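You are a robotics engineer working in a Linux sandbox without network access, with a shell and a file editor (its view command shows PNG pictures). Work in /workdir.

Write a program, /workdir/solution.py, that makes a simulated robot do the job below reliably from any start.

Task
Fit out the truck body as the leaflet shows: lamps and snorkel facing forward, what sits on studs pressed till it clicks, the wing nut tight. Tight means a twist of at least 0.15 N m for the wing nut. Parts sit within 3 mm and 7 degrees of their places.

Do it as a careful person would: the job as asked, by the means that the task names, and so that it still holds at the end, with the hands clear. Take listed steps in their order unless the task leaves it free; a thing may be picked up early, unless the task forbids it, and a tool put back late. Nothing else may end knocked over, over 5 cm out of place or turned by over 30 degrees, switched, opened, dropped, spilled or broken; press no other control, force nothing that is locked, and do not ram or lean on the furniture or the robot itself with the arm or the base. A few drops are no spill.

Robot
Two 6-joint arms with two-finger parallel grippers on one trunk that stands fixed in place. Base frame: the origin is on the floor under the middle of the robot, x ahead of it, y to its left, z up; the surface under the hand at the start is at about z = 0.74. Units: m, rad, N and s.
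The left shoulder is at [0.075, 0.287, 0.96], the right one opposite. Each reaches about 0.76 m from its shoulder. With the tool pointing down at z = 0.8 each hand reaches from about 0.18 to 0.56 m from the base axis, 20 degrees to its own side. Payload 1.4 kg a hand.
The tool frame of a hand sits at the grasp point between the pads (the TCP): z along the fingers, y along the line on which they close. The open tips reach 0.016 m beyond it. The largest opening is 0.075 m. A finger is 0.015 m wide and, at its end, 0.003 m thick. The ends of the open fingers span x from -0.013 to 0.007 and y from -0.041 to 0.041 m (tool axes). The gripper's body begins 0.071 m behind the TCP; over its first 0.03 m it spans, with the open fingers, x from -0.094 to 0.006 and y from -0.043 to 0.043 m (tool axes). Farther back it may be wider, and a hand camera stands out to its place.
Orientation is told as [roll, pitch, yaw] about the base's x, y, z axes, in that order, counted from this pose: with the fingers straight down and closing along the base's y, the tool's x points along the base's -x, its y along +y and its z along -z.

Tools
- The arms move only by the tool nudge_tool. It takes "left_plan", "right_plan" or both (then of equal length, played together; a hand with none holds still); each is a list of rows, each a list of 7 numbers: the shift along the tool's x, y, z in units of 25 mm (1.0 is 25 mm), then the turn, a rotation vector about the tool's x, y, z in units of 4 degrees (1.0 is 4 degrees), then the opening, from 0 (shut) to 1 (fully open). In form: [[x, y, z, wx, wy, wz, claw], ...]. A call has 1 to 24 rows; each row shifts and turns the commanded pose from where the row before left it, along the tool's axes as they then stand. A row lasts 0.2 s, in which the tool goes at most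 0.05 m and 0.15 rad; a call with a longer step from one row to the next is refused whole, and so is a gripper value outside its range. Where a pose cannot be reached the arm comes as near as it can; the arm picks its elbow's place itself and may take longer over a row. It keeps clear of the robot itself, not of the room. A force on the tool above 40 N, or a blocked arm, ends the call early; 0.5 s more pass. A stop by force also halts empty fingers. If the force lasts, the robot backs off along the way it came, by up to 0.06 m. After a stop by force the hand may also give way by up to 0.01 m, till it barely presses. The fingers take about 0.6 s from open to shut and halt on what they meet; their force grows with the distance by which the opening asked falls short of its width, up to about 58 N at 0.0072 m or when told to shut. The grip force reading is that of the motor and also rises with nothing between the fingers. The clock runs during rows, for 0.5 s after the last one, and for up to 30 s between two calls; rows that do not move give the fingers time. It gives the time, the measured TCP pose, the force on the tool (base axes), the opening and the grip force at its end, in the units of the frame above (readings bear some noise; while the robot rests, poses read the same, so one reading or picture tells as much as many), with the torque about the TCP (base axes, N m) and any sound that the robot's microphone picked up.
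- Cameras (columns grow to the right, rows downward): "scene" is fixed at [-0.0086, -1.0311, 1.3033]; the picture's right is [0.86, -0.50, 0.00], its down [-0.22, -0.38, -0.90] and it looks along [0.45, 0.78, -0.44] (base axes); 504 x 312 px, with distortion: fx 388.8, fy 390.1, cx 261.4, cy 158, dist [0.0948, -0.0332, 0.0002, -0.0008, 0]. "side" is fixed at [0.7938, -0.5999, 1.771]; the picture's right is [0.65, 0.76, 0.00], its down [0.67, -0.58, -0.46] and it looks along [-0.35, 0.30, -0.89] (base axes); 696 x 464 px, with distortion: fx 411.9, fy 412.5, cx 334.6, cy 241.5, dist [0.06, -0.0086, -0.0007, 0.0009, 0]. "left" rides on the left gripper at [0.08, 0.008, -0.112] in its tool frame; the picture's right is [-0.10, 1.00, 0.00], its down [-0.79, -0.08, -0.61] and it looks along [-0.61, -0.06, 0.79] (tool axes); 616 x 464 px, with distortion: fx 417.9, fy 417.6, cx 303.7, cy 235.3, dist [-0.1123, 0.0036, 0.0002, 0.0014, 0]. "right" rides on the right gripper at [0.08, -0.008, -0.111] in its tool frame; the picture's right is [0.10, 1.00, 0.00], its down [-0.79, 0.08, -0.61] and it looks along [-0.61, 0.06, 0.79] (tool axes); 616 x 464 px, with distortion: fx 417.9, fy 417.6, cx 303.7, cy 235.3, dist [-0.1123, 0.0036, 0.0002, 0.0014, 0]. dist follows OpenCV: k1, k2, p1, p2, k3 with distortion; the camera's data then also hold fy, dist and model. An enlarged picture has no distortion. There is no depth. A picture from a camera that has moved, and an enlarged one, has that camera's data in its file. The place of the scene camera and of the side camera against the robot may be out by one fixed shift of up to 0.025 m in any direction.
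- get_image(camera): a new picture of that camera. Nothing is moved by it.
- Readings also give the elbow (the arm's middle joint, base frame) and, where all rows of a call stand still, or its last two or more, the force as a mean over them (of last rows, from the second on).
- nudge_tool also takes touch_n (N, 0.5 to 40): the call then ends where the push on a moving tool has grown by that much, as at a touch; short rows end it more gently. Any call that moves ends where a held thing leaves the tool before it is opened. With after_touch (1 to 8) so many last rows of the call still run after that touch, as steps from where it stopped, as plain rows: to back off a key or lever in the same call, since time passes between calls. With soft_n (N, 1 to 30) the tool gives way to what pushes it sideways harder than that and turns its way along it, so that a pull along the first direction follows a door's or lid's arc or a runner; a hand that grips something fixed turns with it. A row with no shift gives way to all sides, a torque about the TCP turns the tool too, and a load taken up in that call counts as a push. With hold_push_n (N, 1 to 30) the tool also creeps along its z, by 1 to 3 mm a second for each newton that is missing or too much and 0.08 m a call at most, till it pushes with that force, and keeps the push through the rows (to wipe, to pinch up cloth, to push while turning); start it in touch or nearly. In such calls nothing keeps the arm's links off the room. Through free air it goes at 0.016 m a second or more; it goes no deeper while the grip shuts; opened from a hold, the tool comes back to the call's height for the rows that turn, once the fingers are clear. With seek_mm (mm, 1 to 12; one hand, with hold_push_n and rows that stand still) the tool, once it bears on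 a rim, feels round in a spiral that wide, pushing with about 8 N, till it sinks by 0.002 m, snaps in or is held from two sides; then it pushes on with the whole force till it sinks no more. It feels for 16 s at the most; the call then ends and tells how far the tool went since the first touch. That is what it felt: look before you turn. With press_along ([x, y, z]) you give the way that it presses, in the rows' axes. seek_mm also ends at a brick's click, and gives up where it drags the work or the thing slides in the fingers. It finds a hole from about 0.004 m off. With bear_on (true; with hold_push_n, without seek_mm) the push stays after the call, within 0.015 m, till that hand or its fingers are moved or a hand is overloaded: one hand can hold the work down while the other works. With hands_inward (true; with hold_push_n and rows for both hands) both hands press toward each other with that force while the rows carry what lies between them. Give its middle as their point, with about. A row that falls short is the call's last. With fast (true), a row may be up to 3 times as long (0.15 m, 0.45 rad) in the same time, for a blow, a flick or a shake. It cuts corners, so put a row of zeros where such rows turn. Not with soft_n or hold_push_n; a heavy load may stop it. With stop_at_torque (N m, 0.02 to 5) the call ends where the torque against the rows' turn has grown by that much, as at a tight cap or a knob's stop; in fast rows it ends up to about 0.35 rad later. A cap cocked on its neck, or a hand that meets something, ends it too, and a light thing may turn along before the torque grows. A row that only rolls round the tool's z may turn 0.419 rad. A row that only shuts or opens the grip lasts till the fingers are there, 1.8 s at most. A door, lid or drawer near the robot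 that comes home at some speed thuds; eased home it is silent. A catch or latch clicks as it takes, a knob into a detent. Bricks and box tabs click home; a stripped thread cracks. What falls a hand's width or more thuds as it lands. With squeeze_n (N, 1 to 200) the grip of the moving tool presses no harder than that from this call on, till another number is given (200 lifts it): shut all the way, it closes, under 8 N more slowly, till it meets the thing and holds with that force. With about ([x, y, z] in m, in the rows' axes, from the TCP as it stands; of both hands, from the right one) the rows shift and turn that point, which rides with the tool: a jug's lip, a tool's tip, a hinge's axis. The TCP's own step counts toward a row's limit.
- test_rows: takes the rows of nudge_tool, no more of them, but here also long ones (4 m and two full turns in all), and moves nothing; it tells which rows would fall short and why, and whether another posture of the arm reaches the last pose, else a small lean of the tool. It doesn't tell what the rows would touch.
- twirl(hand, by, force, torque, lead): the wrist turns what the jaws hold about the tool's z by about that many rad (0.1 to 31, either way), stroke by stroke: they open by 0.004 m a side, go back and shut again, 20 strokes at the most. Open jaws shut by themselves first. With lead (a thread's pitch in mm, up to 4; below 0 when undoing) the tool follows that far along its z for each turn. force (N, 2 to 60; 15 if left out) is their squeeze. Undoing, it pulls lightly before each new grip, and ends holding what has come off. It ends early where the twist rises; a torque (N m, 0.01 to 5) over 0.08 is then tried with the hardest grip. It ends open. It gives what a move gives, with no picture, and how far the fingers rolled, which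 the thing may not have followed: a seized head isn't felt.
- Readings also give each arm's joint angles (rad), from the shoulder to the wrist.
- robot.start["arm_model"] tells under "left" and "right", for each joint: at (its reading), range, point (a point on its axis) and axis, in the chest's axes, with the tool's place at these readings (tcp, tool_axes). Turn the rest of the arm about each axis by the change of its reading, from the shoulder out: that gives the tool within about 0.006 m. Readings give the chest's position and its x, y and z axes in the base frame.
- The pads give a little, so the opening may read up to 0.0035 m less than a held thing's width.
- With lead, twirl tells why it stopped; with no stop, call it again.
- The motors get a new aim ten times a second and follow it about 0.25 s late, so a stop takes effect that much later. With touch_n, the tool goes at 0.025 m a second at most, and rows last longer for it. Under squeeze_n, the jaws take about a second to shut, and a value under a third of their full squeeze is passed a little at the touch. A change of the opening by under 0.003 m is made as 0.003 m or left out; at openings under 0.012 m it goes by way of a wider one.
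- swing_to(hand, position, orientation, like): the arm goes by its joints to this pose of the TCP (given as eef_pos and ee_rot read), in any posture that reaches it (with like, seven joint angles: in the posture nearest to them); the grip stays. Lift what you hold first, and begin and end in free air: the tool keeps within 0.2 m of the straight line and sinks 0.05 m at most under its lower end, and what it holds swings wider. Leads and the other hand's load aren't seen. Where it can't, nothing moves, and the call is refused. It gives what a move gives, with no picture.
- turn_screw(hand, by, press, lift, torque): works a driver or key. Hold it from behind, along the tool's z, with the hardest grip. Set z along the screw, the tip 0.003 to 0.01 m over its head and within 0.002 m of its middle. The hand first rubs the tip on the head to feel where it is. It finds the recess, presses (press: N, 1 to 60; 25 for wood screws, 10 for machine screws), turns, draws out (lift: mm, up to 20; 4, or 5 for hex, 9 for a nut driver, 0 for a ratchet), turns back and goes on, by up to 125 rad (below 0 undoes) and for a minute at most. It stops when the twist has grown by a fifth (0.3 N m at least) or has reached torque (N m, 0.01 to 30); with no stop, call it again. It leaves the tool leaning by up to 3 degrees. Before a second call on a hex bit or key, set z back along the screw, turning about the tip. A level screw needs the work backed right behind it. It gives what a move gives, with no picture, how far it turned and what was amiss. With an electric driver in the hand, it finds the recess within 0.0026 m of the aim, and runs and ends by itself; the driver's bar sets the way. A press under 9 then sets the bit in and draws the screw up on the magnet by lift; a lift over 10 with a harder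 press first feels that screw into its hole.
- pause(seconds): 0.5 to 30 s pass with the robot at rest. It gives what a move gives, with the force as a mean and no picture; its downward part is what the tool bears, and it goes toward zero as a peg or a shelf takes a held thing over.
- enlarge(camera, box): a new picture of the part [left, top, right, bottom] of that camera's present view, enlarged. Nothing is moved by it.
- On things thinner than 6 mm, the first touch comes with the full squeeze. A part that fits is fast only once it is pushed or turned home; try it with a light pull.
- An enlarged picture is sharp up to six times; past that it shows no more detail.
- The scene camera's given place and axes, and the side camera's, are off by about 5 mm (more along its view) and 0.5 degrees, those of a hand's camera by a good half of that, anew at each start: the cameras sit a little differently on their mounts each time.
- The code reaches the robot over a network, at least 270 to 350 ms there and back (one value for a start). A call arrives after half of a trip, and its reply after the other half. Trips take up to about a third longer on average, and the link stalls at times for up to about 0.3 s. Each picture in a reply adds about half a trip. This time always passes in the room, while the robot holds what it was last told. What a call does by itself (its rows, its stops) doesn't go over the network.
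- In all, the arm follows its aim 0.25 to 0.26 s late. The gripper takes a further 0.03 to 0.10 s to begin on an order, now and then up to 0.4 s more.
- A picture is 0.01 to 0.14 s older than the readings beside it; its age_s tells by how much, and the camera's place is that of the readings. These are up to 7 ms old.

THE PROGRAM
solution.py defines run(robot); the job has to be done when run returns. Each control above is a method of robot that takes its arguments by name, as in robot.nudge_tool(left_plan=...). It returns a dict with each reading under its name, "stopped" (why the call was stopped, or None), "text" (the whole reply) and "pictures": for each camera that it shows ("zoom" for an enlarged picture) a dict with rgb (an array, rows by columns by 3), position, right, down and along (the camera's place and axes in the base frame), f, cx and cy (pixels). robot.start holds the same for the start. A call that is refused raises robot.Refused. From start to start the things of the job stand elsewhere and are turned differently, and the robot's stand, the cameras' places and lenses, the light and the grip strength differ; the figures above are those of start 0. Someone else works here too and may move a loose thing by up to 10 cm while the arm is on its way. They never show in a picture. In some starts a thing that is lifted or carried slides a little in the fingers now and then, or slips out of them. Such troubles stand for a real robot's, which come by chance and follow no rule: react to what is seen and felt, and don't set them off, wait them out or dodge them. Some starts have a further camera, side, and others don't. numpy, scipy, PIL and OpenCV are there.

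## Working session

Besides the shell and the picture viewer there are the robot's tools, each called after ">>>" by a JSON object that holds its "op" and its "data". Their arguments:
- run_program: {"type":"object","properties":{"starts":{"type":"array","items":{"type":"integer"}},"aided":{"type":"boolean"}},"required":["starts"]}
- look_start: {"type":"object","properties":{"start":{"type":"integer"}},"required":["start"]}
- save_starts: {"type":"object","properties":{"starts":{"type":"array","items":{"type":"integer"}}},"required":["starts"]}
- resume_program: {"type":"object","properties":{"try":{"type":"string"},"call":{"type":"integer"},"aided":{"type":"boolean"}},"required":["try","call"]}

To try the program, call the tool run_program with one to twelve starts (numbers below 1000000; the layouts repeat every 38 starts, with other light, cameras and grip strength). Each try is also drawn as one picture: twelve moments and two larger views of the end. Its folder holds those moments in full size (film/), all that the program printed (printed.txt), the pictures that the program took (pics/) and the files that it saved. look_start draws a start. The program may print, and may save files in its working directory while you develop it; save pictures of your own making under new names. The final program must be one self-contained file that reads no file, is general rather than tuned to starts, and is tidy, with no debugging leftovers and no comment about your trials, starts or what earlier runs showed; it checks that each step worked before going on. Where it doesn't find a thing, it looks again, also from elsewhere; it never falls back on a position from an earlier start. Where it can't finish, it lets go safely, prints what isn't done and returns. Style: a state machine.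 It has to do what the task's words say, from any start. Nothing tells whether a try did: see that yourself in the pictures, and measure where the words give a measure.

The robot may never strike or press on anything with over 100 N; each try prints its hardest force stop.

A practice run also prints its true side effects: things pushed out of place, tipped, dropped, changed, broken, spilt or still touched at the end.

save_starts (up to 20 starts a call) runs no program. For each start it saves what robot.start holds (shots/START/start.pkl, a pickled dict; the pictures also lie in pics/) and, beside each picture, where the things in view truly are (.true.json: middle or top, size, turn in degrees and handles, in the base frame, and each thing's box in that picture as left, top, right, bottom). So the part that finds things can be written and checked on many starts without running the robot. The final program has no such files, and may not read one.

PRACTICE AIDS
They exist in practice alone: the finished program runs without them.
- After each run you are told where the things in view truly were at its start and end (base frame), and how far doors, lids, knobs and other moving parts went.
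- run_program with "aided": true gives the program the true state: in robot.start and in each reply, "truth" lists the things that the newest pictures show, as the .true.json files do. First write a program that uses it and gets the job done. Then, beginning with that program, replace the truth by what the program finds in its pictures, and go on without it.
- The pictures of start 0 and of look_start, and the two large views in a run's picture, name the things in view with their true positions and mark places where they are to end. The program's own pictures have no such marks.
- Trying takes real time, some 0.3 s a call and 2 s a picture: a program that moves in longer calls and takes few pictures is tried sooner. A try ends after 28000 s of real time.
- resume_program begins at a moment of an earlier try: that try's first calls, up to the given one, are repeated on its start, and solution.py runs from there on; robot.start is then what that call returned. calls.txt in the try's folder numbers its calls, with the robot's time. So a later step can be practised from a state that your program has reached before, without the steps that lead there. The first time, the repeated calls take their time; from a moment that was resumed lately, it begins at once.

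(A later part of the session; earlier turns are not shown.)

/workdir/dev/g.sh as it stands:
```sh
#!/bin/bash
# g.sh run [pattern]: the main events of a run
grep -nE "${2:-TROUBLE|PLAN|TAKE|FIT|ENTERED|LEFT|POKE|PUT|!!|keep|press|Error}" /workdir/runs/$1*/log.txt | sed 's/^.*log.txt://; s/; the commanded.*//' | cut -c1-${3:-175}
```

>>> {"op": "run_program", "data": {"starts": [67,69,70,71,73,75,125,103], "aided": true}}

```text
start 67: the program ran to its end; ended at 3620 s after 1730 calls; force stops 0; side effects: none; picture: runs/058_start67/film.png
truly, at the start (base frame, m): truck body middle [0.504, -0.23, 0.818], turned -86.0 degrees; fuel can middle [0.331, 0.294, 0.763], turned 52.0 degrees; water can middle [0.667, 0.09, 0.763], turned -114.0 degrees; model extinguisher middle [0.517, 0.076, 0.763], turned 34.0 degrees; spare tyre middle [0.521, 0.155, 0.757], turned 175.0 degrees; roof rack middle [0.651, -0.609, 0.756], turned 74.0 degrees; spot lamp middle [0.302, -0.475, 0.747], turned -119.0 degrees; spot lamp middle [0.341, -0.273, 0.747], turned 151.0 degrees; spot lamp middle [0.292, -0.367, 0.747], turned 169.0 degrees; spot lamp middle [0.353, -0.226, 0.747], turned 37.0 degrees; recovery board middle [0.304, -0.023, 0.756], turned -92.0 degrees; recovery board middle [0.354, -0.025, 0.756], turned -92.0 degrees; cargo case middle [0.259, 0.076, 0.754], turned -95.0 degrees; snorkel middle [0.365, -0.402, 0.748], turned 51.0 degrees; winch middle [0.28, -0.298, 0.751], turned 163.0 degrees; bull bar middle [0.474, -0.663, 0.748], turned -172.0 degrees
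truly, at the end (base frame, m): truck body middle [0.521, -0.23, 0.818], turned -86.0 degrees; fuel can middle [0.454, -0.026, 0.827], turned -86.0 degrees; water can middle [0.455, -0.049, 0.827], turned -86.0 degrees; model extinguisher middle [0.457, -0.077, 0.827], turned -1.0 degrees; spare tyre middle [0.547, -0.071, 0.821], turned 154.0 degrees; roof rack middle [0.521, -0.223, 0.906], turned -86.0 degrees; spot lamp middle [0.544, -0.28, 0.916], turned -85.0 degrees; spot lamp middle [0.506, -0.283, 0.916], turned -86.0 degrees; spot lamp middle [0.468, -0.286, 0.916], turned -85.0 degrees; spot lamp middle [0.582, -0.278, 0.916], turned -85.0 degrees; recovery board middle [0.567, -0.209, 0.905], turned 94.0 degrees; recovery board middle [0.473, -0.216, 0.905], turned 94.0 degrees; cargo case middle [0.52, -0.212, 0.915], turned -86.0 degrees; snorkel middle [0.449, -0.333, 0.864], turned -86.0 degrees; winch middle [0.538, -0.457, 0.79], turned -87.0 degrees; bull bar middle [0.538, -0.457, 0.814], turned -86.0 degrees
Everything is fitted.
t 3619.8 cpu 312 pics 497 fitted 17 failures 4.5

start 69: the program ran to its end; ended at 3378 s after 1663 calls; force stops 0; side effects: none; picture: runs/058_start69/film.png
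truly, at the start (base frame, m): truck body middle [0.522, -0.037, 0.818], turned -93.0 degrees; fuel can middle [0.413, 0.276, 0.763], turned -170.0 degrees; water can middle [0.299, 0.403, 0.763], turned -10.0 degrees; model extinguisher middle [0.381, 0.161, 0.763], turned -36.0 degrees; spare tyre middle [0.6, 0.286, 0.757], turned -16.0 degrees; roof rack middle [0.603, -0.535, 0.756], turned 90.0 degrees; spot lamp middle [0.327, -0.179, 0.747], turned -16.0 degrees; spot lamp middle [0.301, -0.267, 0.747], turned 19.0 degrees; spot lamp middle [0.38, -0.137, 0.747], turned 35.0 degrees; spot lamp middle [0.46, -0.398, 0.747], turned -126.0 degrees; recovery board middle [0.312, 0.049, 0.756], turned -68.0 degrees; recovery board middle [0.358, 0.068, 0.756], turned -68.0 degrees; cargo case middle [0.327, -0.072, 0.754], turned -136.0 degrees; snorkel middle [0.553, -0.378, 0.748], turned 126.0 degrees; winch middle [0.359, -0.305, 0.751], turned 77.0 degrees; bull bar middle [0.407, -0.568, 0.748], turned 98.0 degrees
truly, at the end (base frame, m): truck body middle [0.523, -0.037, 0.818], turned -93.0 degrees; fuel can middle [0.483, 0.173, 0.827], turned -93.0 degrees; water can middle [0.482, 0.151, 0.827], turned -93.0 degrees; model extinguisher middle [0.48, 0.122, 0.827], turned -123.0 degrees; spare tyre middle [0.569, 0.117, 0.821], turned -50.0 degrees; roof rack middle [0.524, -0.029, 0.906], turned -93.0 degrees; spot lamp middle [0.463, -0.085, 0.916], turned -92.0 degrees; spot lamp middle [0.501, -0.088, 0.916], turned -94.0 degrees; spot lamp middle [0.577, -0.092, 0.916], turned -92.0 degrees; spot lamp middle [0.539, -0.09, 0.916], turned -94.0 degrees; recovery board middle [0.477, -0.016, 0.905], turned -93.0 degrees; recovery board middle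 [0.571, -0.021, 0.905], turned 87.0 degrees; cargo case middle [0.524, -0.019, 0.915], turned -93.0 degrees; snorkel middle [0.438, -0.129, 0.864], turned -94.0 degrees; winch middle [0.511, -0.263, 0.79], turned -93.0 degrees; bull bar middle [0.511, -0.263, 0.814], turned -93.0 degrees
Everything is fitted.
t 3378.0 cpu 271 pics 482 fitted 17 failures 1.0

start 70: the program ran to its end; ended at 3903 s after 1886 calls; force stops 0; side effects: none; picture: runs/058_start70/film.png
truly, at the start (base frame, m): truck body middle [0.47, -0.15, 0.818], turned -88.0 degrees; fuel can middle [0.419, 0.149, 0.763], turned -6.0 degrees; water can middle [0.414, 0.211, 0.763], turned -124.0 degrees; model extinguisher middle [0.215, -0.219, 0.763], turned 88.0 degrees; spare tyre middle [0.267, 0.159, 0.757], turned 41.0 degrees; roof rack middle [0.593, -0.557, 0.756], turned 51.0 degrees; spot lamp middle [0.261, -0.113, 0.747], turned 27.0 degrees; spot lamp middle [0.242, -0.443, 0.747], turned -107.0 degrees; spot lamp middle [0.397, -0.654, 0.747], turned 64.0 degrees; spot lamp middle [0.305, -0.332, 0.747], turned 99.0 degrees; recovery board middle [0.271, -0.027, 0.756], turned -70.0 degrees; recovery board middle [0.317, -0.01, 0.756], turned -70.0 degrees; cargo case middle [0.324, -0.126, 0.754], turned -103.0 degrees; snorkel middle [0.344, -0.476, 0.748], turned 131.0 degrees; winch middle [0.334, -0.575, 0.751], turned -154.0 degrees; bull bar middle [0.207, -0.338, 0.748], turned 177.0 degrees
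truly, at the end (base frame, m): truck body middle [0.489, -0.149, 0.818], turned -88.0 degrees; fuel can middle [0.43, 0.057, 0.827], turned -88.0 degrees; water can middle [0.431, 0.035, 0.827], turned 93.0 degrees; model extinguisher middle [0.432, 0.006, 0.827], turned -171.0 degrees; spare tyre middle [0.522, 0.009, 0.821], turned -136.0 degrees; roof rack middle [0.489, -0.141, 0.906], turned -88.0 degrees; spot lamp middle [0.472, -0.201, 0.916], turned -89.0 degrees; spot lamp middle [0.232, -0.453, 0.749], turned 144.0 degrees; spot lamp middle [0.51, -0.2, 0.916], turned -89.0 degrees; spot lamp middle [0.548, -0.199, 0.916], turned -88.0 degrees; recovery board middle [0.442, -0.132, 0.905], turned -88.0 degrees; recovery board middle [0.536, -0.129, 0.905], turned 92.0 degrees; cargo case middle [0.489, -0.131, 0.915], turned -88.0 degrees; snorkel middle [0.413, -0.248, 0.864], turned -88.0 degrees; winch middle [0.497, -0.376, 0.79], turned 91.0 degrees; bull bar middle [0.497, -0.376, 0.814], turned -88.0 degrees
Not fitted: lamp
t 3902.7 cpu 386 pics 582 fitted 16 failures 13.0

start 71: the program ran to its end; ended at 4043 s after 1989 calls; force stops 0; side effects: none; picture: runs/058_start71/film.png
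truly, at the start (base frame, m): truck body middle [0.602, -0.107, 0.818], turned 94.0 degrees; fuel can middle [0.501, 0.203, 0.763], turned 58.0 degrees; water can middle [0.298, 0.429, 0.763], turned 55.0 degrees; model extinguisher middle [0.666, 0.226, 0.763], turned 132.0 degrees; spare tyre middle [0.463, 0.38, 0.757], turned -107.0 degrees; roof rack middle [0.663, -0.508, 0.756], turned -159.0 degrees; spot lamp middle [0.332, 0.037, 0.747], turned -147.0 degrees; spot lamp middle [0.445, -0.053, 0.747], turned -1.0 degrees; spot lamp middle [0.313, -0.448, 0.747], turned -45.0 degrees; spot lamp middle [0.54, -0.461, 0.747], turned -104.0 degrees; recovery board middle [0.394, 0.088, 0.756], turned -99.0 degrees; recovery board middle [0.443, 0.079, 0.756], turned -99.0 degrees; cargo case middle [0.402, 0.19, 0.754], turned -50.0 degrees; snorkel middle [0.36, -0.107, 0.748], turned -38.0 degrees; winch middle [0.307, -0.361, 0.751], turned -129.0 degrees; bull bar middle [0.391, -0.357, 0.748], turned 0.0 degrees
truly, at the end (base frame, m): truck body middle [0.589, -0.105, 0.818], turned 94.0 degrees; fuel can middle [0.654, -0.309, 0.827], turned 94.0 degrees; water can middle [0.652, -0.286, 0.827], turned 94.0 degrees; model extinguisher middle [0.651, -0.258, 0.827], turned 17.0 degrees; spare tyre middle [0.561, -0.262, 0.821], turned 40.0 degrees; roof rack middle [0.589, -0.112, 0.906], turned 94.0 degrees; spot lamp middle [0.528, -0.057, 0.916], turned 94.0 degrees; spot lamp middle [0.566, -0.054, 0.916], turned 94.0 degrees; spot lamp middle [0.642, -0.049, 0.916], turned 95.0 degrees; spot lamp middle [0.604, -0.052, 0.916], turned 91.0 degrees; recovery board middle [0.543, -0.126, 0.905], turned -86.0 degrees; recovery board middle [0.637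, -0.119, 0.905], turned -86.0 degrees; cargo case middle [0.59, -0.123, 0.915], turned 94.0 degrees; winch middle [0.574, 0.122, 0.79], turned -86.0 degrees; bull bar middle [0.574, 0.122, 0.814], turned -86.0 degrees; cool box middle [0.646, -0.213, 0.822], turned 94.0 degrees
Everything is fitted.
t 4043.0 cpu 362 pics 612 fitted 17 failures 4.5

start 73: the program ran to its end; ended at 3891 s after 1913 calls; force stops 0; side effects: none; picture: runs/058_start73/film.png
truly, at the start (base frame, m): truck body middle [0.472, -0.051, 0.818], turned -90.0 degrees; fuel can middle [0.649, 0.289, 0.763], turned 55.0 degrees; water can middle [0.275, -0.079, 0.763], turned -163.0 degrees; model extinguisher middle [0.357, 0.246, 0.763], turned 61.0 degrees; spare tyre middle [0.518, 0.271, 0.757], turned -73.0 degrees; roof rack middle [0.585, -0.452, 0.756], turned -17.0 degrees; spot lamp middle [0.284, 0.28, 0.747], turned -98.0 degrees; spot lamp middle [0.268, -0.275, 0.747], turned 5.0 degrees; spot lamp middle [0.347, -0.127, 0.747], turned -76.0 degrees; spot lamp middle [0.386, -0.535, 0.747], turned -140.0 degrees; recovery board middle [0.278, 0.096, 0.756], turned -111.0 degrees; recovery board middle [0.324, 0.079, 0.756], turned -111.0 degrees; cargo case middle [0.271, -0.338, 0.754], turned 2.0 degrees; snorkel middle [0.604, -0.247, 0.748], turned 141.0 degrees; winch middle [0.261, -0.437, 0.751], turned -91.0 degrees; bull bar middle [0.383, -0.371, 0.748], turned 131.0 degrees
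truly, at the end (base frame, m): truck body middle [0.477, -0.054, 0.818], turned -97.0 degrees; fuel can middle [0.451, 0.159, 0.827], turned 83.0 degrees; water can middle [0.449, 0.137, 0.827], turned -98.0 degrees; model extinguisher middle [0.445, 0.108, 0.827], turned -10.0 degrees; spare tyre middle [0.534, 0.096, 0.821], turned -117.0 degrees; roof rack middle [0.478, -0.046, 0.906], turned -98.0 degrees; spot lamp middle [0.526, -0.113, 0.916], turned -98.0 degrees; spot lamp middle [0.489, -0.108, 0.916], turned -97.0 degrees; spot lamp middle [0.413, -0.098, 0.916], turned -97.0 degrees; spot lamp middle [0.451, -0.103, 0.916], turned -98.0 degrees; recovery board middle [0.526, -0.042, 0.905], turned -97.0 degrees; recovery board middle [0.433, -0.03, 0.905], turned 82.0 degrees; cargo case middle [0.479, -0.036, 0.915], turned 82.0 degrees; snorkel middle [0.385, -0.14, 0.864], turned -95.0 degrees; winch middle [0.448, -0.279, 0.79], turned 82.0 degrees; bull bar middle [0.448, -0.279, 0.814], turned -97.0 degrees
Everything is fitted.
t 3891.1 cpu 339 pics 545 fitted 17 failures 4

start 75: the program ran to its end; ended at 3360 s after 1600 calls; force stops 0; side effects: none; picture: runs/058_start75/film.png
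truly, at the start (base frame, m): truck body middle [0.526, -0.114, 0.818], turned -91.0 degrees; fuel can middle [0.301, 0.245, 0.763], turned -14.0 degrees; water can middle [0.364, 0.372, 0.763], turned -71.0 degrees; model extinguisher middle [0.331, -0.266, 0.763], turned 110.0 degrees; spare tyre middle [0.557, 0.257, 0.757], turned -144.0 degrees; roof rack middle [0.742, -0.429, 0.756], turned 153.0 degrees; spot lamp middle [0.379, -0.325, 0.747], turned 108.0 degrees; spot lamp middle [0.686, -0.005, 0.747], turned -132.0 degrees; spot lamp middle [0.309, -0.093, 0.747], turned 79.0 degrees; spot lamp middle [0.468, -0.595, 0.747], turned -61.0 degrees; recovery board middle [0.311, 0.029, 0.756], turned -88.0 degrees; recovery board middle [0.361, 0.03, 0.756], turned -88.0 degrees; cargo case middle [0.351, -0.204, 0.754], turned 94.0 degrees; snorkel middle [0.376, -0.103, 0.748], turned -154.0 degrees; winch middle [0.317, -0.352, 0.751], turned -89.0 degrees; bull bar middle [0.426, -0.448, 0.748], turned 178.0 degrees
truly, at the end (base frame, m): truck body middle [0.381, 0.03, 0.818], turned -93.0 degrees; fuel can middle [0.339, 0.239, 0.827], turned -93.0 degrees; water can middle [0.338, 0.217, 0.827], turned 87.0 degrees; model extinguisher middle [0.336, 0.188, 0.827], turned -36.0 degrees; spare tyre middle [0.425, 0.184, 0.821], turned 132.0 degrees; roof rack middle [0.381, 0.037, 0.906], turned -93.0 degrees; spot lamp middle [0.435, -0.025, 0.916], turned -93.0 degrees; spot lamp middle [0.359, -0.021, 0.916], turned -93.0 degrees; spot lamp middle [0.321, -0.02, 0.916], turned -92.0 degrees; spot lamp middle [0.397, -0.023, 0.916], turned -93.0 degrees; recovery board middle [0.428, 0.045, 0.905], turned -93.0 degrees; recovery board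 middle [0.334, 0.05, 0.905], turned -93.0 degrees; cargo case middle [0.381, 0.048, 0.915], turned 87.0 degrees; snorkel middle [0.296, -0.064, 0.864], turned -93.0 degrees; winch middle [0.37, -0.197, 0.79], turned -94.0 degrees; bull bar middle [0.37, -0.197, 0.814], turned -93.0 degrees
t 3359.9 cpu 365 pics 478 fitted 16 failures 14.5

start 125: the program ran to its end; ended at 3275 s after 1544 calls; force stops 0; side effects: none; picture: runs/058_start125/film.png
truly, at the start (base frame, m): truck body middle [0.541, -0.135, 0.818], turned -84.0 degrees; fuel can middle [0.282, -0.117, 0.763], turned 53.0 degrees; water can middle [0.333, 0.106, 0.763], turned -124.0 degrees; model extinguisher middle [0.427, 0.227, 0.763], turned -42.0 degrees; spare tyre middle [0.602, 0.232, 0.757], turned -44.0 degrees; roof rack middle [0.53, -0.61, 0.756], turned -19.0 degrees; spot lamp middle [0.34, -0.129, 0.747], turned -47.0 degrees; spot lamp middle [0.346, -0.03, 0.747], turned -91.0 degrees; spot lamp middle [0.223, -0.248, 0.747], turned 24.0 degrees; spot lamp middle [0.193, -0.537, 0.747], turned -164.0 degrees; recovery board middle [0.207, -0.032, 0.756], turned -84.0 degrees; recovery board middle [0.257, -0.026, 0.756], turned -84.0 degrees; cargo case middle [0.227, -0.404, 0.754], turned -133.0 degrees; snorkel middle [0.27, -0.323, 0.748], turned -67.0 degrees; winch middle [0.378, -0.696, 0.751], turned -93.0 degrees; bull bar middle [0.311, -0.537, 0.748], turned -120.0 degrees
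truly, at the end (base frame, m): truck body middle [0.52, -0.147, 0.818], turned -92.0 degrees; fuel can middle [0.476, 0.063, 0.827], turned 88.0 degrees; water can middle [0.475, 0.041, 0.827], turned 88.0 degrees; model extinguisher middle [0.474, 0.012, 0.827], turned -103.0 degrees; spare tyre middle [0.564, 0.008, 0.821], turned -84.0 degrees; roof rack middle [0.52, -0.139, 0.906], turned -92.0 degrees; spot lamp middle [0.499, -0.198, 0.916], turned -91.0 degrees; spot lamp middle [0.575, -0.201, 0.916], turned -92.0 degrees; spot lamp middle [0.537, -0.199, 0.916], turned -91.0 degrees; spot lamp middle [0.461, -0.196, 0.916], turned -92.0 degrees; recovery board middle [0.172, -0.044, 0.744], turned -78.0 degrees; recovery board middle [0.568, -0.131, 0.905], turned 87.0 degrees; cargo case middle [0.521, -0.129, 0.915], turned -92.0 degrees; snorkel middle [0.436, -0.241, 0.864], turned -92.0 degrees; winch middle [0.511, -0.374, 0.79], turned -94.0 degrees; bull bar middle [0.511, -0.374, 0.814], turned -92.0 degrees
Not fitted: board
t 3274.4 cpu 393 pics 478 fitted 16 failures 8

start 103: the program ran to its end; ended at 4211 s after 1941 calls; force stops 0; side effects: none; picture: runs/058_start103/film.png
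truly, at the start (base frame, m): truck body middle [0.542, -0.2, 0.818], turned 86.0 degrees; fuel can middle [0.445, 0.147, 0.763], turned 73.0 degrees; water can middle [0.626, 0.193, 0.763], turned 38.0 degrees; model extinguisher middle [0.58, 0.117, 0.763], turned 111.0 degrees; spare tyre middle [0.449, 0.242, 0.757], turned 37.0 degrees; roof rack middle [0.608, -0.584, 0.756], turned 166.0 degrees; spot lamp middle [0.389, 0.075, 0.747], turned 64.0 degrees; spot lamp middle [0.391, -0.388, 0.747], turned -96.0 degrees; spot lamp middle [0.401, -0.205, 0.747], turned 108.0 degrees; spot lamp middle [0.31, -0.453, 0.747], turned -31.0 degrees; recovery board middle [0.341, -0.1, 0.756], turned -74.0 degrees; recovery board middle [0.389, -0.086, 0.756], turned -74.0 degrees; cargo case middle [0.323, 0.014, 0.754], turned -179.0 degrees; snorkel middle [0.362, -0.62, 0.748], turned -129.0 degrees; winch middle [0.338, -0.373, 0.751], turned -160.0 degrees; bull bar middle [0.465, -0.615, 0.748], turned -3.0 degrees
truly, at the end (base frame, m): truck body middle [0.511, -0.196, 0.818], turned 93.0 degrees; fuel can middle [0.573, -0.4, 0.827], turned -87.0 degrees; water can middle [0.571, -0.379, 0.827], turned -87.0 degrees; model extinguisher middle [0.57, -0.35, 0.827], turned -152.0 degrees; spare tyre middle [0.48, -0.354, 0.821], turned 73.0 degrees; roof rack middle [0.511, -0.203, 0.906], turned 93.0 degrees; spot lamp middle [0.451, -0.147, 0.916], turned 93.0 degrees; spot lamp middle [0.565, -0.141, 0.916], turned 94.0 degrees; spot lamp middle [0.489, -0.145, 0.916], turned 93.0 degrees; spot lamp middle [0.527, -0.143, 0.916], turned 94.0 degrees; recovery board middle [0.465, -0.216, 0.905], turned 93.0 degrees; recovery board middle [0.558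, -0.211, 0.905], turned -87.0 degrees; cargo case middle [0.511, -0.214, 0.915], turned -87.0 degrees; snorkel middle [0.585, -0.095, 0.864], turned 93.0 degrees; winch middle [0.499, 0.031, 0.79], turned -87.0 degrees; bull bar middle [0.499, 0.031, 0.814], turned -87.0 degrees
Everything is fitted.
t 4211.2 cpu 348 pics 577 fitted 17 failures 3
```

```bash
cd /workdir; for s in 67 69 70 71 73 75 125 103; do echo == $s; dev/g.sh 058_start$s 'TROUBLE' 150; done
```

```text
== 67
582: 651.6 TROUBLE fit the right arm cannot reach that far
645: 736.4 TROUBLE fit the right arm cannot reach that far
705: 812.3 TROUBLE fit the right arm cannot reach that far
915:1060.8 TROUBLE fetch the lamp is not where it was
1755:2022.1 TROUBLE fit the snorkel did not go into its place
== 69
1263:1513.4 TROUBLE fetch the board is not where it was
2057:2408.6 TROUBLE fetch the cooler is not where it was
== 70
880: 864.8 TROUBLE fetch the fingers missed the lamp
954: 993.1 TROUBLE fetch the left arm does not get where it should
1211:1341.1 TROUBLE put_down something is in the way of the lamp
1228:1368.6 TROUBLE recover the right arm does not get where it should
1245:1390.4 TROUBLE recover the right arm does not get where it should
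1262:1412.0 TROUBLE recover the right arm does not get where it should
1279:1432.9 TROUBLE recover the right arm does not get where it should
1296:1454.2 TROUBLE recover the right arm does not get where it should
1313:1475.0 TROUBLE recover the right arm does not get where it should
1330:1495.6 TROUBLE recover the right arm does not get where it should
1347:1516.1 TROUBLE recover the right arm does not get where it should
1364:1536.6 TROUBLE recover the right arm does not get where it should
1815:2058.1 TROUBLE fetch the winch is not where it was
1967:2266.5 TROUBLE put_down the bull bar is not where it was
== 71
1551:1769.3 TROUBLE fetch the snorkel is not where it was
1961:2318.6 TROUBLE fetch the fingers missed the bull bar
1989:2341.1 TROUBLE fetch the bull bar is not where it was
2858:3342.6 TROUBLE fetch the fingers missed the nut
2874:3362.9 TROUBLE fetch the nut is not where it was
3175:3911.1 TROUBLE tow the right arm was stopped
== 73
738: 790.9 TROUBLE tow the right arm was stopped
2658:3035.8 TROUBLE fetch the fingers missed the nut
2689:3074.2 TROUBLE fetch the fingers missed the nut
2721:3115.3 TROUBLE fetch the left arm does not get where it should
== 75
922:1116.6 TROUBLE check the rack did not click
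1982:2400.0 TROUBLE check the fuel can does not sit in its place
2048:2458.7 TROUBLE fetch the cooler is not where it was
2275:2678.2 TROUBLE fit the cooler did not go into its place
2307:2741.6 TROUBLE fetch the fingers missed the nut
2334:2782.4 TROUBLE fetch the fingers missed the nut
2589:3147.8 TROUBLE fit the left arm was stopped
2682:3215.1 TROUBLE choose no hold on the nut was found
2686:3215.1 TROUBLE choose no hold on the nut was found
2745:3270.0 TROUBLE choose no hold on the nut was found
2770:3311.2 TROUBLE fetch the fingers missed the nut
2774:3316.4 TROUBLE choose no hold on the nut was found
2799:3347.7 TROUBLE fetch the fingers missed the nut
2803:3353.2 TROUBLE choose no hold on the nut was found
2807:3359.9 TROUBLE choose no hold on the nut was found
== 125
1264:1456.8 TROUBLE fetch the fingers missed the board
1302:1494.9 TROUBLE fetch the right arm does not get where it should
1306:1498.5 TROUBLE choose no hold on the board was found
1310:1498.5 TROUBLE choose no hold on the board was found
1314:1498.5 TROUBLE choose no hold on the board was found
1318:1498.5 TROUBLE choose no hold on the board was found
1322:1498.5 TROUBLE choose no hold on the board was found
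1326:1498.5 TROUBLE choose no hold on the board was found
== 103
1093:1310.7 TROUBLE fetch the right arm does not get where it should
1843:2269.9 TROUBLE put_down something is in the way of the winch
1920:2379.3 TROUBLE put_down the right arm was stopped
```

```bash
cd /workdir && sed -n 1180,1250p runs/058_start70/log.txt | grep -v -e 'grid' | cut -c1-170; sed -n 1350,1385p runs/058_start70/log.txt | grep -v -e 'grid' -e trim| cut -c1-170
```

```text
1301.2     trim 2.51 [15 -2 6 1 17 0] [15 0 3 3 20 -0]
1301.2   settled 1 0.94
1303.9    see right lamp wide 0.50 168.94 0.92 [-1.59 -0.03 0.30 -1.11 0.69 0.06]
1303.9    -> v237_1303_right.jpg
1303.9    see right lamp wide 0.47 171.21 1.04 [-1.77 -0.55 0.46 -2.53 0.85 -1.24]
1303.9    -> v238_1303_right.jpg
1307.0     trim 2.15 [-13 -6 4 2 -13 26] [-16 -1 2 3 -12 24]
1308.8     trim 1.35 [0 -6 3 -1 -6 0] [1 0 2 -4 -5 -0]
1310.4     trim 1.48 [0 -7 3 1 0 0] [1 -5 4 1 1 0]
1310.4   settled 3 1.21
1312.3   shut 28.40 of 28.60 55.00 [0.42 -0.14 0.95 0.28 0.95 -0.18]
1314.6    see right lamp wide 0.52 154.31 7.24 [-3.64 2.64 0.89 1.94 2.03 -2.15]
1314.6    -> v239_1314_right.jpg
1314.6    see right lamp wide 0.46 153.67 5.79 [-4.14 3.11 1.11 -1.42 2.84 -17.76]
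1314.6    -> v240_1314_right.jpg
1314.6   in hand [1.12 0.11 0.57 -3.23 -18.32 0.35] [2.33 0.55 0.24 1.29 1.58 1.61]
1314.6 PUT lamp [0.33 -0.39 0.75] lean 40.93
1327.0    see right bull bar  0.34 48.50 1.36 [0.14 0.11 0.42 0.08 -0.05 -0.17]
1327.0    see right snorkel  0.85 219.78 0.54 [0.27 0.50 0.04 -0.09 -0.20 0.22]
1327.0    -> v241_1327_right.jpg
1327.0    see right lamp wide 0.41 154.75 5.01 [2.32 1.18 0.29 1.61 1.83 2.22]
1327.0    -> v242_1327_right.jpg
1327.0    see right lamp wide 0.49 132.14 3.14 [9.78 3.50 -0.12 6.59 -5.77 -5.46]
1327.0    -> v243_1327_right.jpg
1332.3   adrift [-8.71 53.88 -24.92 23.16 -0.12 -15.11]
1334.5     trim 5.26 [-10 53 -23 36 -3 -15] [-1 2 0 -0 -2 -1]
1336.2     trim 5.03 [-9 51 -23 36 -1 -14] [-2 0 -0 -0 -3 -5]
1337.3     trim 4.98 [-7 51 -23 36 2 -10] [-1 2 -0 -0 2 1]
1337.3   settled 3 4.84
1339.5   landed 9.20 [9.98 9.88 -0.23 -0.05 -1.44 -3.64]
1341.1 TROUBLE put_down something is in the way of the lamp
1344.2 PUT lamp [0.21 -0.45 0.75] lean 44.43
1354.4    see right bull bar  0.37 202.05 8.11 [-0.11 -0.14 0.63 -0.50 -0.34 -0.23]
1354.4    -> v244_1354_right.jpg
1354.4    see right lamp wide 0.54 131.35 1.66 [3.56 1.19 -0.38 1.09 0.36 -0.22]
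1354.4    -> v245_1354_right.jpg
1354.4    see right lamp wide 0.50 134.21 0.35 [3.40 1.06 -0.21 0.41 -0.08 -1.23]
1354.4    -> v246_1354_right.jpg
1359.6   adrift [2.65 47.87 30.86 -112 6.14 25.89]
1362.6   adrift [0.79 48.70 27.77 -110 3.91 24.03]
1362.6     trim 10.58 [4 51 32 -119 5 26] [3 3 4 -9 1 2]
1365.6   adrift [3.07 47.88 27.77 -112 4.50 22.65]
1365.6     trim 10.59 [4 53 29 -118 6 25] [1 5 2 -6 1 2]
1368.6   adrift [2.14 49.00 27.31 -112 8.04 19.45]
1368.6     trim 10.64 [4 52 30 -119 8 23] [2 3 2 -7 -0 4]
1368.6   settled 3 10.07
1368.6 TROUBLE recover the right arm does not get where it should
1372.6 PUT lamp [0.21 -0.45 0.75] lean 45.65
1376.0    see right bull bar  0.36 211.82 8.16 [0.43 -0.25 0.60 -0.43 -0.52 -0.14]
1376.0    -> v247_1376_right.jpg
1376.0    see right lamp wide 0.52 125.28 8.35 [0.75 -0.46 -0.21 0.19 0.04 0.54]
1376.0    -> v248_1376_right.jpg
1376.0    see right lamp wide 0.50 130.43 0.13 [1.41 -0.26 -0.39 0.87 0.79 1.25]
1376.0    -> v249_1376_right.jpg
1381.3   adrift [4.11 39.54 38.07 -120 14.51 18.71]
1384.3   adrift [4.11 42.07 32.72 -115 12.45 18.80]
1384.3     trim 10.44 [3 43 38 -125 11 18] [-1 1 5 -10 -1 -0]
1387.3   adrift [2.67 41.93 31.54 -114 11.76 18.29]
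1387.3     trim 10.40 [4 45 35 -123 14 19] [1 3 3 -9 2 0]
1390.4   adrift [1.58 42.24 31.49 -115 12.58 18.54]
1390.4     trim 10.39 [4 46 33 -122 15 19] [2 3 1 -6 2 0]
1390.4   settled 3 9.83
1390.4 TROUBLE recover the right arm does not get where it should
1394.4 PUT lamp [0.21 -0.45 0.75] lean 44.32
1397.7    see right bull bar  0.36 190.20 8.65 [0.54 -1.00 0.84 -0.56 -0.30 0.15]
1397.7    -> v250_1397_right.jpg
1397.7    see right lamp wide 0.53 130.89 0.98 [1.11 0.25 -0.29 0.47 -0.05 0.07]
1523.0    see right bull bar  0.36 161.16 11.18 [0.80 -1.17 1.11 -0.65 -0.35 0.19]
1523.0    -> v268_1523_right.jpg
1523.0    see right lamp wide 0.54 136.09 2.67 [0.16 0.16 0.33 0.45 0.01 0.14]
1523.0    -> v269_1523_right.jpg
1523.0    see right lamp wide 0.49 139.11 0.41 [3.27 1.02 0.01 1.79 0.16 0.93]
1523.0    -> v270_1523_right.jpg
1528.2   adrift [10.68 42.89 40.41 -99.55 34.26 12.72]
1531.0   adrift [8.65 47.33 30.41 -91.49 33.18 16.07]
1533.8   adrift [6.25 48.54 26.38 -90.87 34.18 16.69]
1536.6   adrift [6.31 48.38 24.88 -91.75 34.29 17.14]
1536.6   settled 3 8.86
1536.6 TROUBLE recover the right arm does not get where it should
1540.6 PUT lamp [0.21 -0.45 0.75] lean 42.83
1543.9    see right bull bar  0.39 140.58 14.24 [-1.22 -0.68 0.41 -1.08 -0.10 -0.21]
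1543.9    -> v271_1543_right.jpg
1543.9    see right lamp wide 0.53 138.89 1.34 [-1.90 -0.65 0.02 -1.04 -0.27 -0.66]
1543.9    -> v272_1543_right.jpg
1543.9    see right lamp wide 0.52 143.57 0.16 [-2.08 -0.66 -0.01 -1.05 0.06 -0.88]
1543.9    -> v273_1543_right.jpg
1549.2   adrift [-2.30 26.06 19.20 -49.44 -15.26 0.01]
1552.0   adrift [-2.27 26.34 16.89 -47.78 -14.74 -0.88]
1554.7   adrift [1.04 27.19 16.88 -47.79 -15.30 -0.19]
1557.5   adrift [1.73 26.81 17.29 -48.01 -14.89 -0.30]
1557.5   settled 3 4.71
1559.8   landed 21.90 [21.92 4.85 -4.67 0.88 -0.76 2.75]
1565.5    see right lamp wide 0.53 163.27 3.47 [1.98 4.45 -1.09 3.83 -0.81 0.34]
1565.5    -> v274_1565_right.jpg
1565.5    see right lamp wide 0.55 161.26 6.69 [1.71 4.47 -0.69 4.44 3.81 0.66]
1565.5    -> v275_1565_right.jpg
```

```bash
cd /workdir && sed -n 1236,1308p runs/058_start125/log.txt | grep -v -e 'grid' | cut -c1-190
```

```text
1428.3    see right board wide 0.79 267.57 1.37 [0.02 0.05 -1.67 -0.10 0.03 -0.07]
1428.3    -> v240_1428_right.jpg
1428.3 LEFT board True True [-0.33 0.20 1.09 0.10 -0.20 -0.32] TRUE [2.7, 0.6, -1.2] c [0.464, -0.217, 0.905] yaw 97.0 tilt 0 z [0.901, 0.909]
1428.3 == keep 689 6  wall 1033 cpu 200 span [-0.20 -0.89 0.40 0.40]
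1428.3 PLAN board direct inf best inf further 0.00 take inf final 0.47 121
1428.3 PLAN rescue board 2.91 4.07
1428.3 TAKE board right [42.14 -2.98 4.80] [0.33 0.85 0.40] lean 25.22 q [0.98 0.98 1.36 1.14 1.23 -0.45]
1442.2    see right pallet  0.82 210.87 0.56 [0.16 0.12 -0.15 -0.02 -0.20 -0.33]
1442.2    see right board  0.82 190.73 0.28 [-0.09 -0.19 0.23 -0.24 -0.06 0.02]
1442.2    see right water can  0.35 23.14 0.57 [0.17 0.19 -0.52 -0.14 0.09 1.71]
1442.2    see right snorkel  0.46 145.96 2.53 [-0.43 -0.29 0.65 -0.18 0.46 0.02]
1442.2    -> v241_1442_right.jpg
1442.2    see right board  0.82 210.66 0.18 [-0.12 -0.15 0.22 -0.18 0.00 0.01]
1442.2    -> v242_1442_right.jpg
1446.0    see right board  0.81 206.90 0.35 [-0.12 -0.15 0.20 -0.32 0.04 0.07]
1446.0    -> v243_1446_right.jpg
1448.3     trim 2.19 [0 4 3 0 -3 -1] [0 2 9 1 -5 -0]
1449.9     trim 2.15 [-5 0 0 -7 -9 0] [-4 0 -0 -13 -5 0]
1449.9   settled 2 1.80
1452.5    see right board  0.79 210.40 0.72 [-0.05 -0.07 -0.05 -0.44 0.13 0.14]
1452.5    -> v244_1452_right.jpg
1454.8     trim 1.89 [9 0 0 0 13 18] [9 -0 0 0 16 21]
1454.8   settled 1 0.58
1456.8   shut 0.00 of 28.00 41.30 [0.01 -0.10 -0.30 0.40 0.44 0.95]
1456.8 TROUBLE fetch the fingers missed the board
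1462.2 == keep 706 6  wall 1048 cpu 204 span [-0.20 -0.89 0.40 0.40]
1462.2 BERTH [0.42 -0.24] [0.42 -0.24] []
1462.2 PLAN board direct inf best inf further 0.00 take inf final 0.47 121
1462.2 PLAN rescue board 4.55 5.90
1462.2 TAKE board right [42.15 -2.98 4.79] [0.33 0.85 0.41] lean 25.22 q [0.98 0.97 1.36 1.15 1.22 -0.45]
1474.8    see right pallet  0.84 202.30 6.19 [-0.25 0.43 -0.86 -0.26 -0.48 0.19]
1474.8    see right board wide 0.34 160.60 2.54 [-5.29 -3.53 -1.23 -0.18 -0.07 0.07]
1474.8    see right water can  0.22 40.36 6.67 [2.68 0.39 -1.06 1.51 1.25 -2.22]
1474.8    see right snorkel  0.49 133.29 7.77 [-1.04 -0.11 0.73 0.05 -0.33 -0.50]
1474.8    -> v245_1474_right.jpg
1474.8    see right board wide 0.52 159.79 19.65 [-21.42 -3.48 -0.76 -0.21 -0.10 -0.35]
1474.8    -> v246_1474_right.jpg
1474.8    see right board wide 0.49 162.59 14.70 [-21.53 -3.69 -0.32 -0.59 0.39 0.08]
1474.8    -> v247_1474_right.jpg
1479.7    see right board  0.38 212.22 2.87 [0.70 0.57 -1.22 0.08 -1.05 -0.72]
1479.7    -> v248_1479_right.jpg
1479.7    see right board wide 0.45 196.08 2.22 [-2.22 0.47 -1.44 0.00 0.57 0.10]
1479.7    -> v249_1479_right.jpg
1482.6     trim 1.82 [-5 0 0 -6 -3 7] [-3 0 -0 -9 -3 9]
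1482.6   settled 1 1.14
1485.3    see right board  0.49 193.98 3.68 [0.02 0.55 -1.19 0.21 0.09 0.46]
1485.3    -> v250_1485_right.jpg
1485.3    see right board wide 0.46 195.98 0.92 [-0.22 0.38 -0.81 0.78 0.29 0.66]
1485.3    -> v251_1485_right.jpg
1488.3     trim 11.49 [10 24 7 -14 -7 -16] [1 1 -1 4 -1 -10]
1490.0     trim 11.36 [10 25 7 -17 -7 -7] [2 -0 -0 1 -0 -2]
1491.6     trim 11.34 [8 25 7 -18 -4 0] [0 0 0 0 0 0]
1493.3     trim 11.18 [8 25 6 -18 -6 -6] [1 0 1 -1 -0 -2]
1494.9     trim 10.75 [7 24 6 -18 -5 0] [1 0 0 1 -0 -0]
1494.9   settled 5 10.57
1494.9 TROUBLE fetch the right arm does not get where it should
1498.5 == keep 726 6  wall 1074 cpu 214 span [-0.20 -0.89 0.40 0.40]
1498.5 BERTH [0.42 -0.24] [0.42 -0.24] []
1498.5 PLAN board direct inf best inf further 0.00 take inf final 0.47 121
1498.5 TROUBLE choose no hold on the board was found
1498.5 == keep 726 6  wall 1089 cpu 226 span [-0.20 -0.89 0.40 0.40]
1498.5 BERTH [0.42 -0.24] [0.42 -0.24] []
```

```bash
cd /workdir && cat dev/sh.py | head -20; rm -f tmp/a.png; python dev/sh.py runs/058_start70 236,237,240,241,243,246 3 520; cp tmp/a.png tmp/b.png; python dev/sh.py runs/058_start125 241,244,245,246 2 616; grep -n "lamp" runs/058_start70/log.txt | grep -E "TAKE|PUT|landed|shut|TRUE" | cut -c1-170 | sed -n 1,30p
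```

```text
"""sh.py folder first last [cols] [w]: sheet of snaps"""
import sys,glob;sys.path.insert(0,'/workdir/dev')
from util import *
d=sys.argv[1];fs=sorted(glob.glob(d+'/v*.jpg'));num=lambda f:int(f.split('/')[-1][1:].split('_')[0])
want=[]
for p in sys.argv[2].split(','):
    a,_,b=p.partition('-');want+=range(int(a),int(b or a)+1)
fs=[f for k in want for f in fs if num(f)==k]
sheet([cv2.imread(f)[...,::-1] for f in fs],'/workdir/tmp/a.png',int(sys.argv[3]) if sys.argv[3:] else 5,[f.split('/')[-1][1:-4] for f in fs],w=int(sys.argv[4]) if sys.argv[4:] else 380)
761: 702.4 TAKE lamp right (2.5, 0, 18.6) [0 1 0] lean 37.65 q [-0.63 0.77 2.07 0.71 1.09 0.77]
778: 726.1 PUT lamp [0.42 -0.11 0.74] lean 53.96
796: 754.2 TAKE lamp left (2.5, 0, 18.6) [0 0.97 0.26] lean 15.02 q [-0.78 0.99 1.24 0.60 1.57 -1.66]
851: 825.1 LEFT lamp True True [-0.25 -0.26 -0.16 -0.23 -1.18 0.47] TRUE [6.9, -2.4, 1.3] c [0.502, 0.187, 0.916] yaw -88.0 tilt 0 z [0.901, 0.93]
854: 825.1 TAKE lamp right (2.5, 0, 18.6) [0 0.97 -0.26] lean 37.63 q [-0.08 0.69 2.27 0.54 2.13 -0.92]
884: 869.8 TAKE lamp right (2.5, 0, 18.6) [0 0.97 -0.26] lean 37.51 q [-1.11 1.37 0.74 1.22 0.97 1.20]
908: 917.2 PUT lamp [0.42 -0.05 0.74] lean 54.86
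928: 947.2 TAKE lamp left (2.5, 0, 18.6) [0 1 0] lean 7.63 q [-0.81 1.16 0.86 1.00 1.69 0.92]
958: 996.9 TAKE lamp left (0, 0, 18.6) [1 0 0] lean 15.10 q [-0.78 1.02 1.11 0.74 1.44 -0.60]
1016:1092.2 LEFT lamp True True [-0.35 0.15 -0.16 -0.83 0.13 -0.08] TRUE [6.6, -0.4, 1.3] c [0.464, 0.187, 0.916] yaw -89.0 tilt 0 z [0.901, 0.93]
1019:1092.2 TAKE lamp right (2.5, 0, 18.6) [0 1 0] lean 7.46 q [0.70 0.58 2.05 0.60 1.53 0.31]
1043:1122.9 PUT lamp [0.39 -0.36 0.75] lean 9.04
1056:1148.1 TAKE lamp right (2.5, 0, 18.6) [0 1 0] lean 37.57 q [0.35 0.61 2.41 0.02 2.23 -1.71]
1075:1178.8 PUT lamp [0.41 -0.07 0.74] lean 53.63
1095:1202.4 TAKE lamp left (2.5, 0, 18.6) [0 1 0] lean 0.07 q [-0.73 1.10 0.98 1.01 1.58 -1.78]
1162:1282.1 LEFT lamp True True [-0.45 0.10 -0.05 -0.72 -0.47 -0.15] TRUE [7.7, -0.1, 0.8] c [0.426, 0.186, 0.916] yaw -90.0 tilt 0 z [0.901, 0.93]
1165:1282.1 TAKE lamp right (2, 0, 14.3) [0 0 1] lean 23.20 q [-0.66 0.72 1.96 0.83 1.61 -0.07]
1196:1314.6 PUT lamp [0.33 -0.39 0.75] lean 40.93
1212:1344.2 PUT lamp [0.21 -0.45 0.75] lean 44.43
1229:1372.6 PUT lamp [0.21 -0.45 0.75] lean 45.65
1246:1394.4 PUT lamp [0.21 -0.45 0.75] lean 44.32
1263:1416.0 PUT lamp [0.21 -0.45 0.75] lean 44.23
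1280:1436.7 PUT lamp [0.21 -0.45 0.75] lean 43.51
1297:1457.9 PUT lamp [0.21 -0.45 0.75] lean 43.68
1314:1478.7 PUT lamp [0.21 -0.45 0.75] lean 44.00
1331:1499.4 PUT lamp [0.21 -0.45 0.75] lean 43.78
1348:1519.9 PUT lamp [0.21 -0.45 0.75] lean 43.75
1365:1540.6 PUT lamp [0.21 -0.45 0.75] lean 42.83
```

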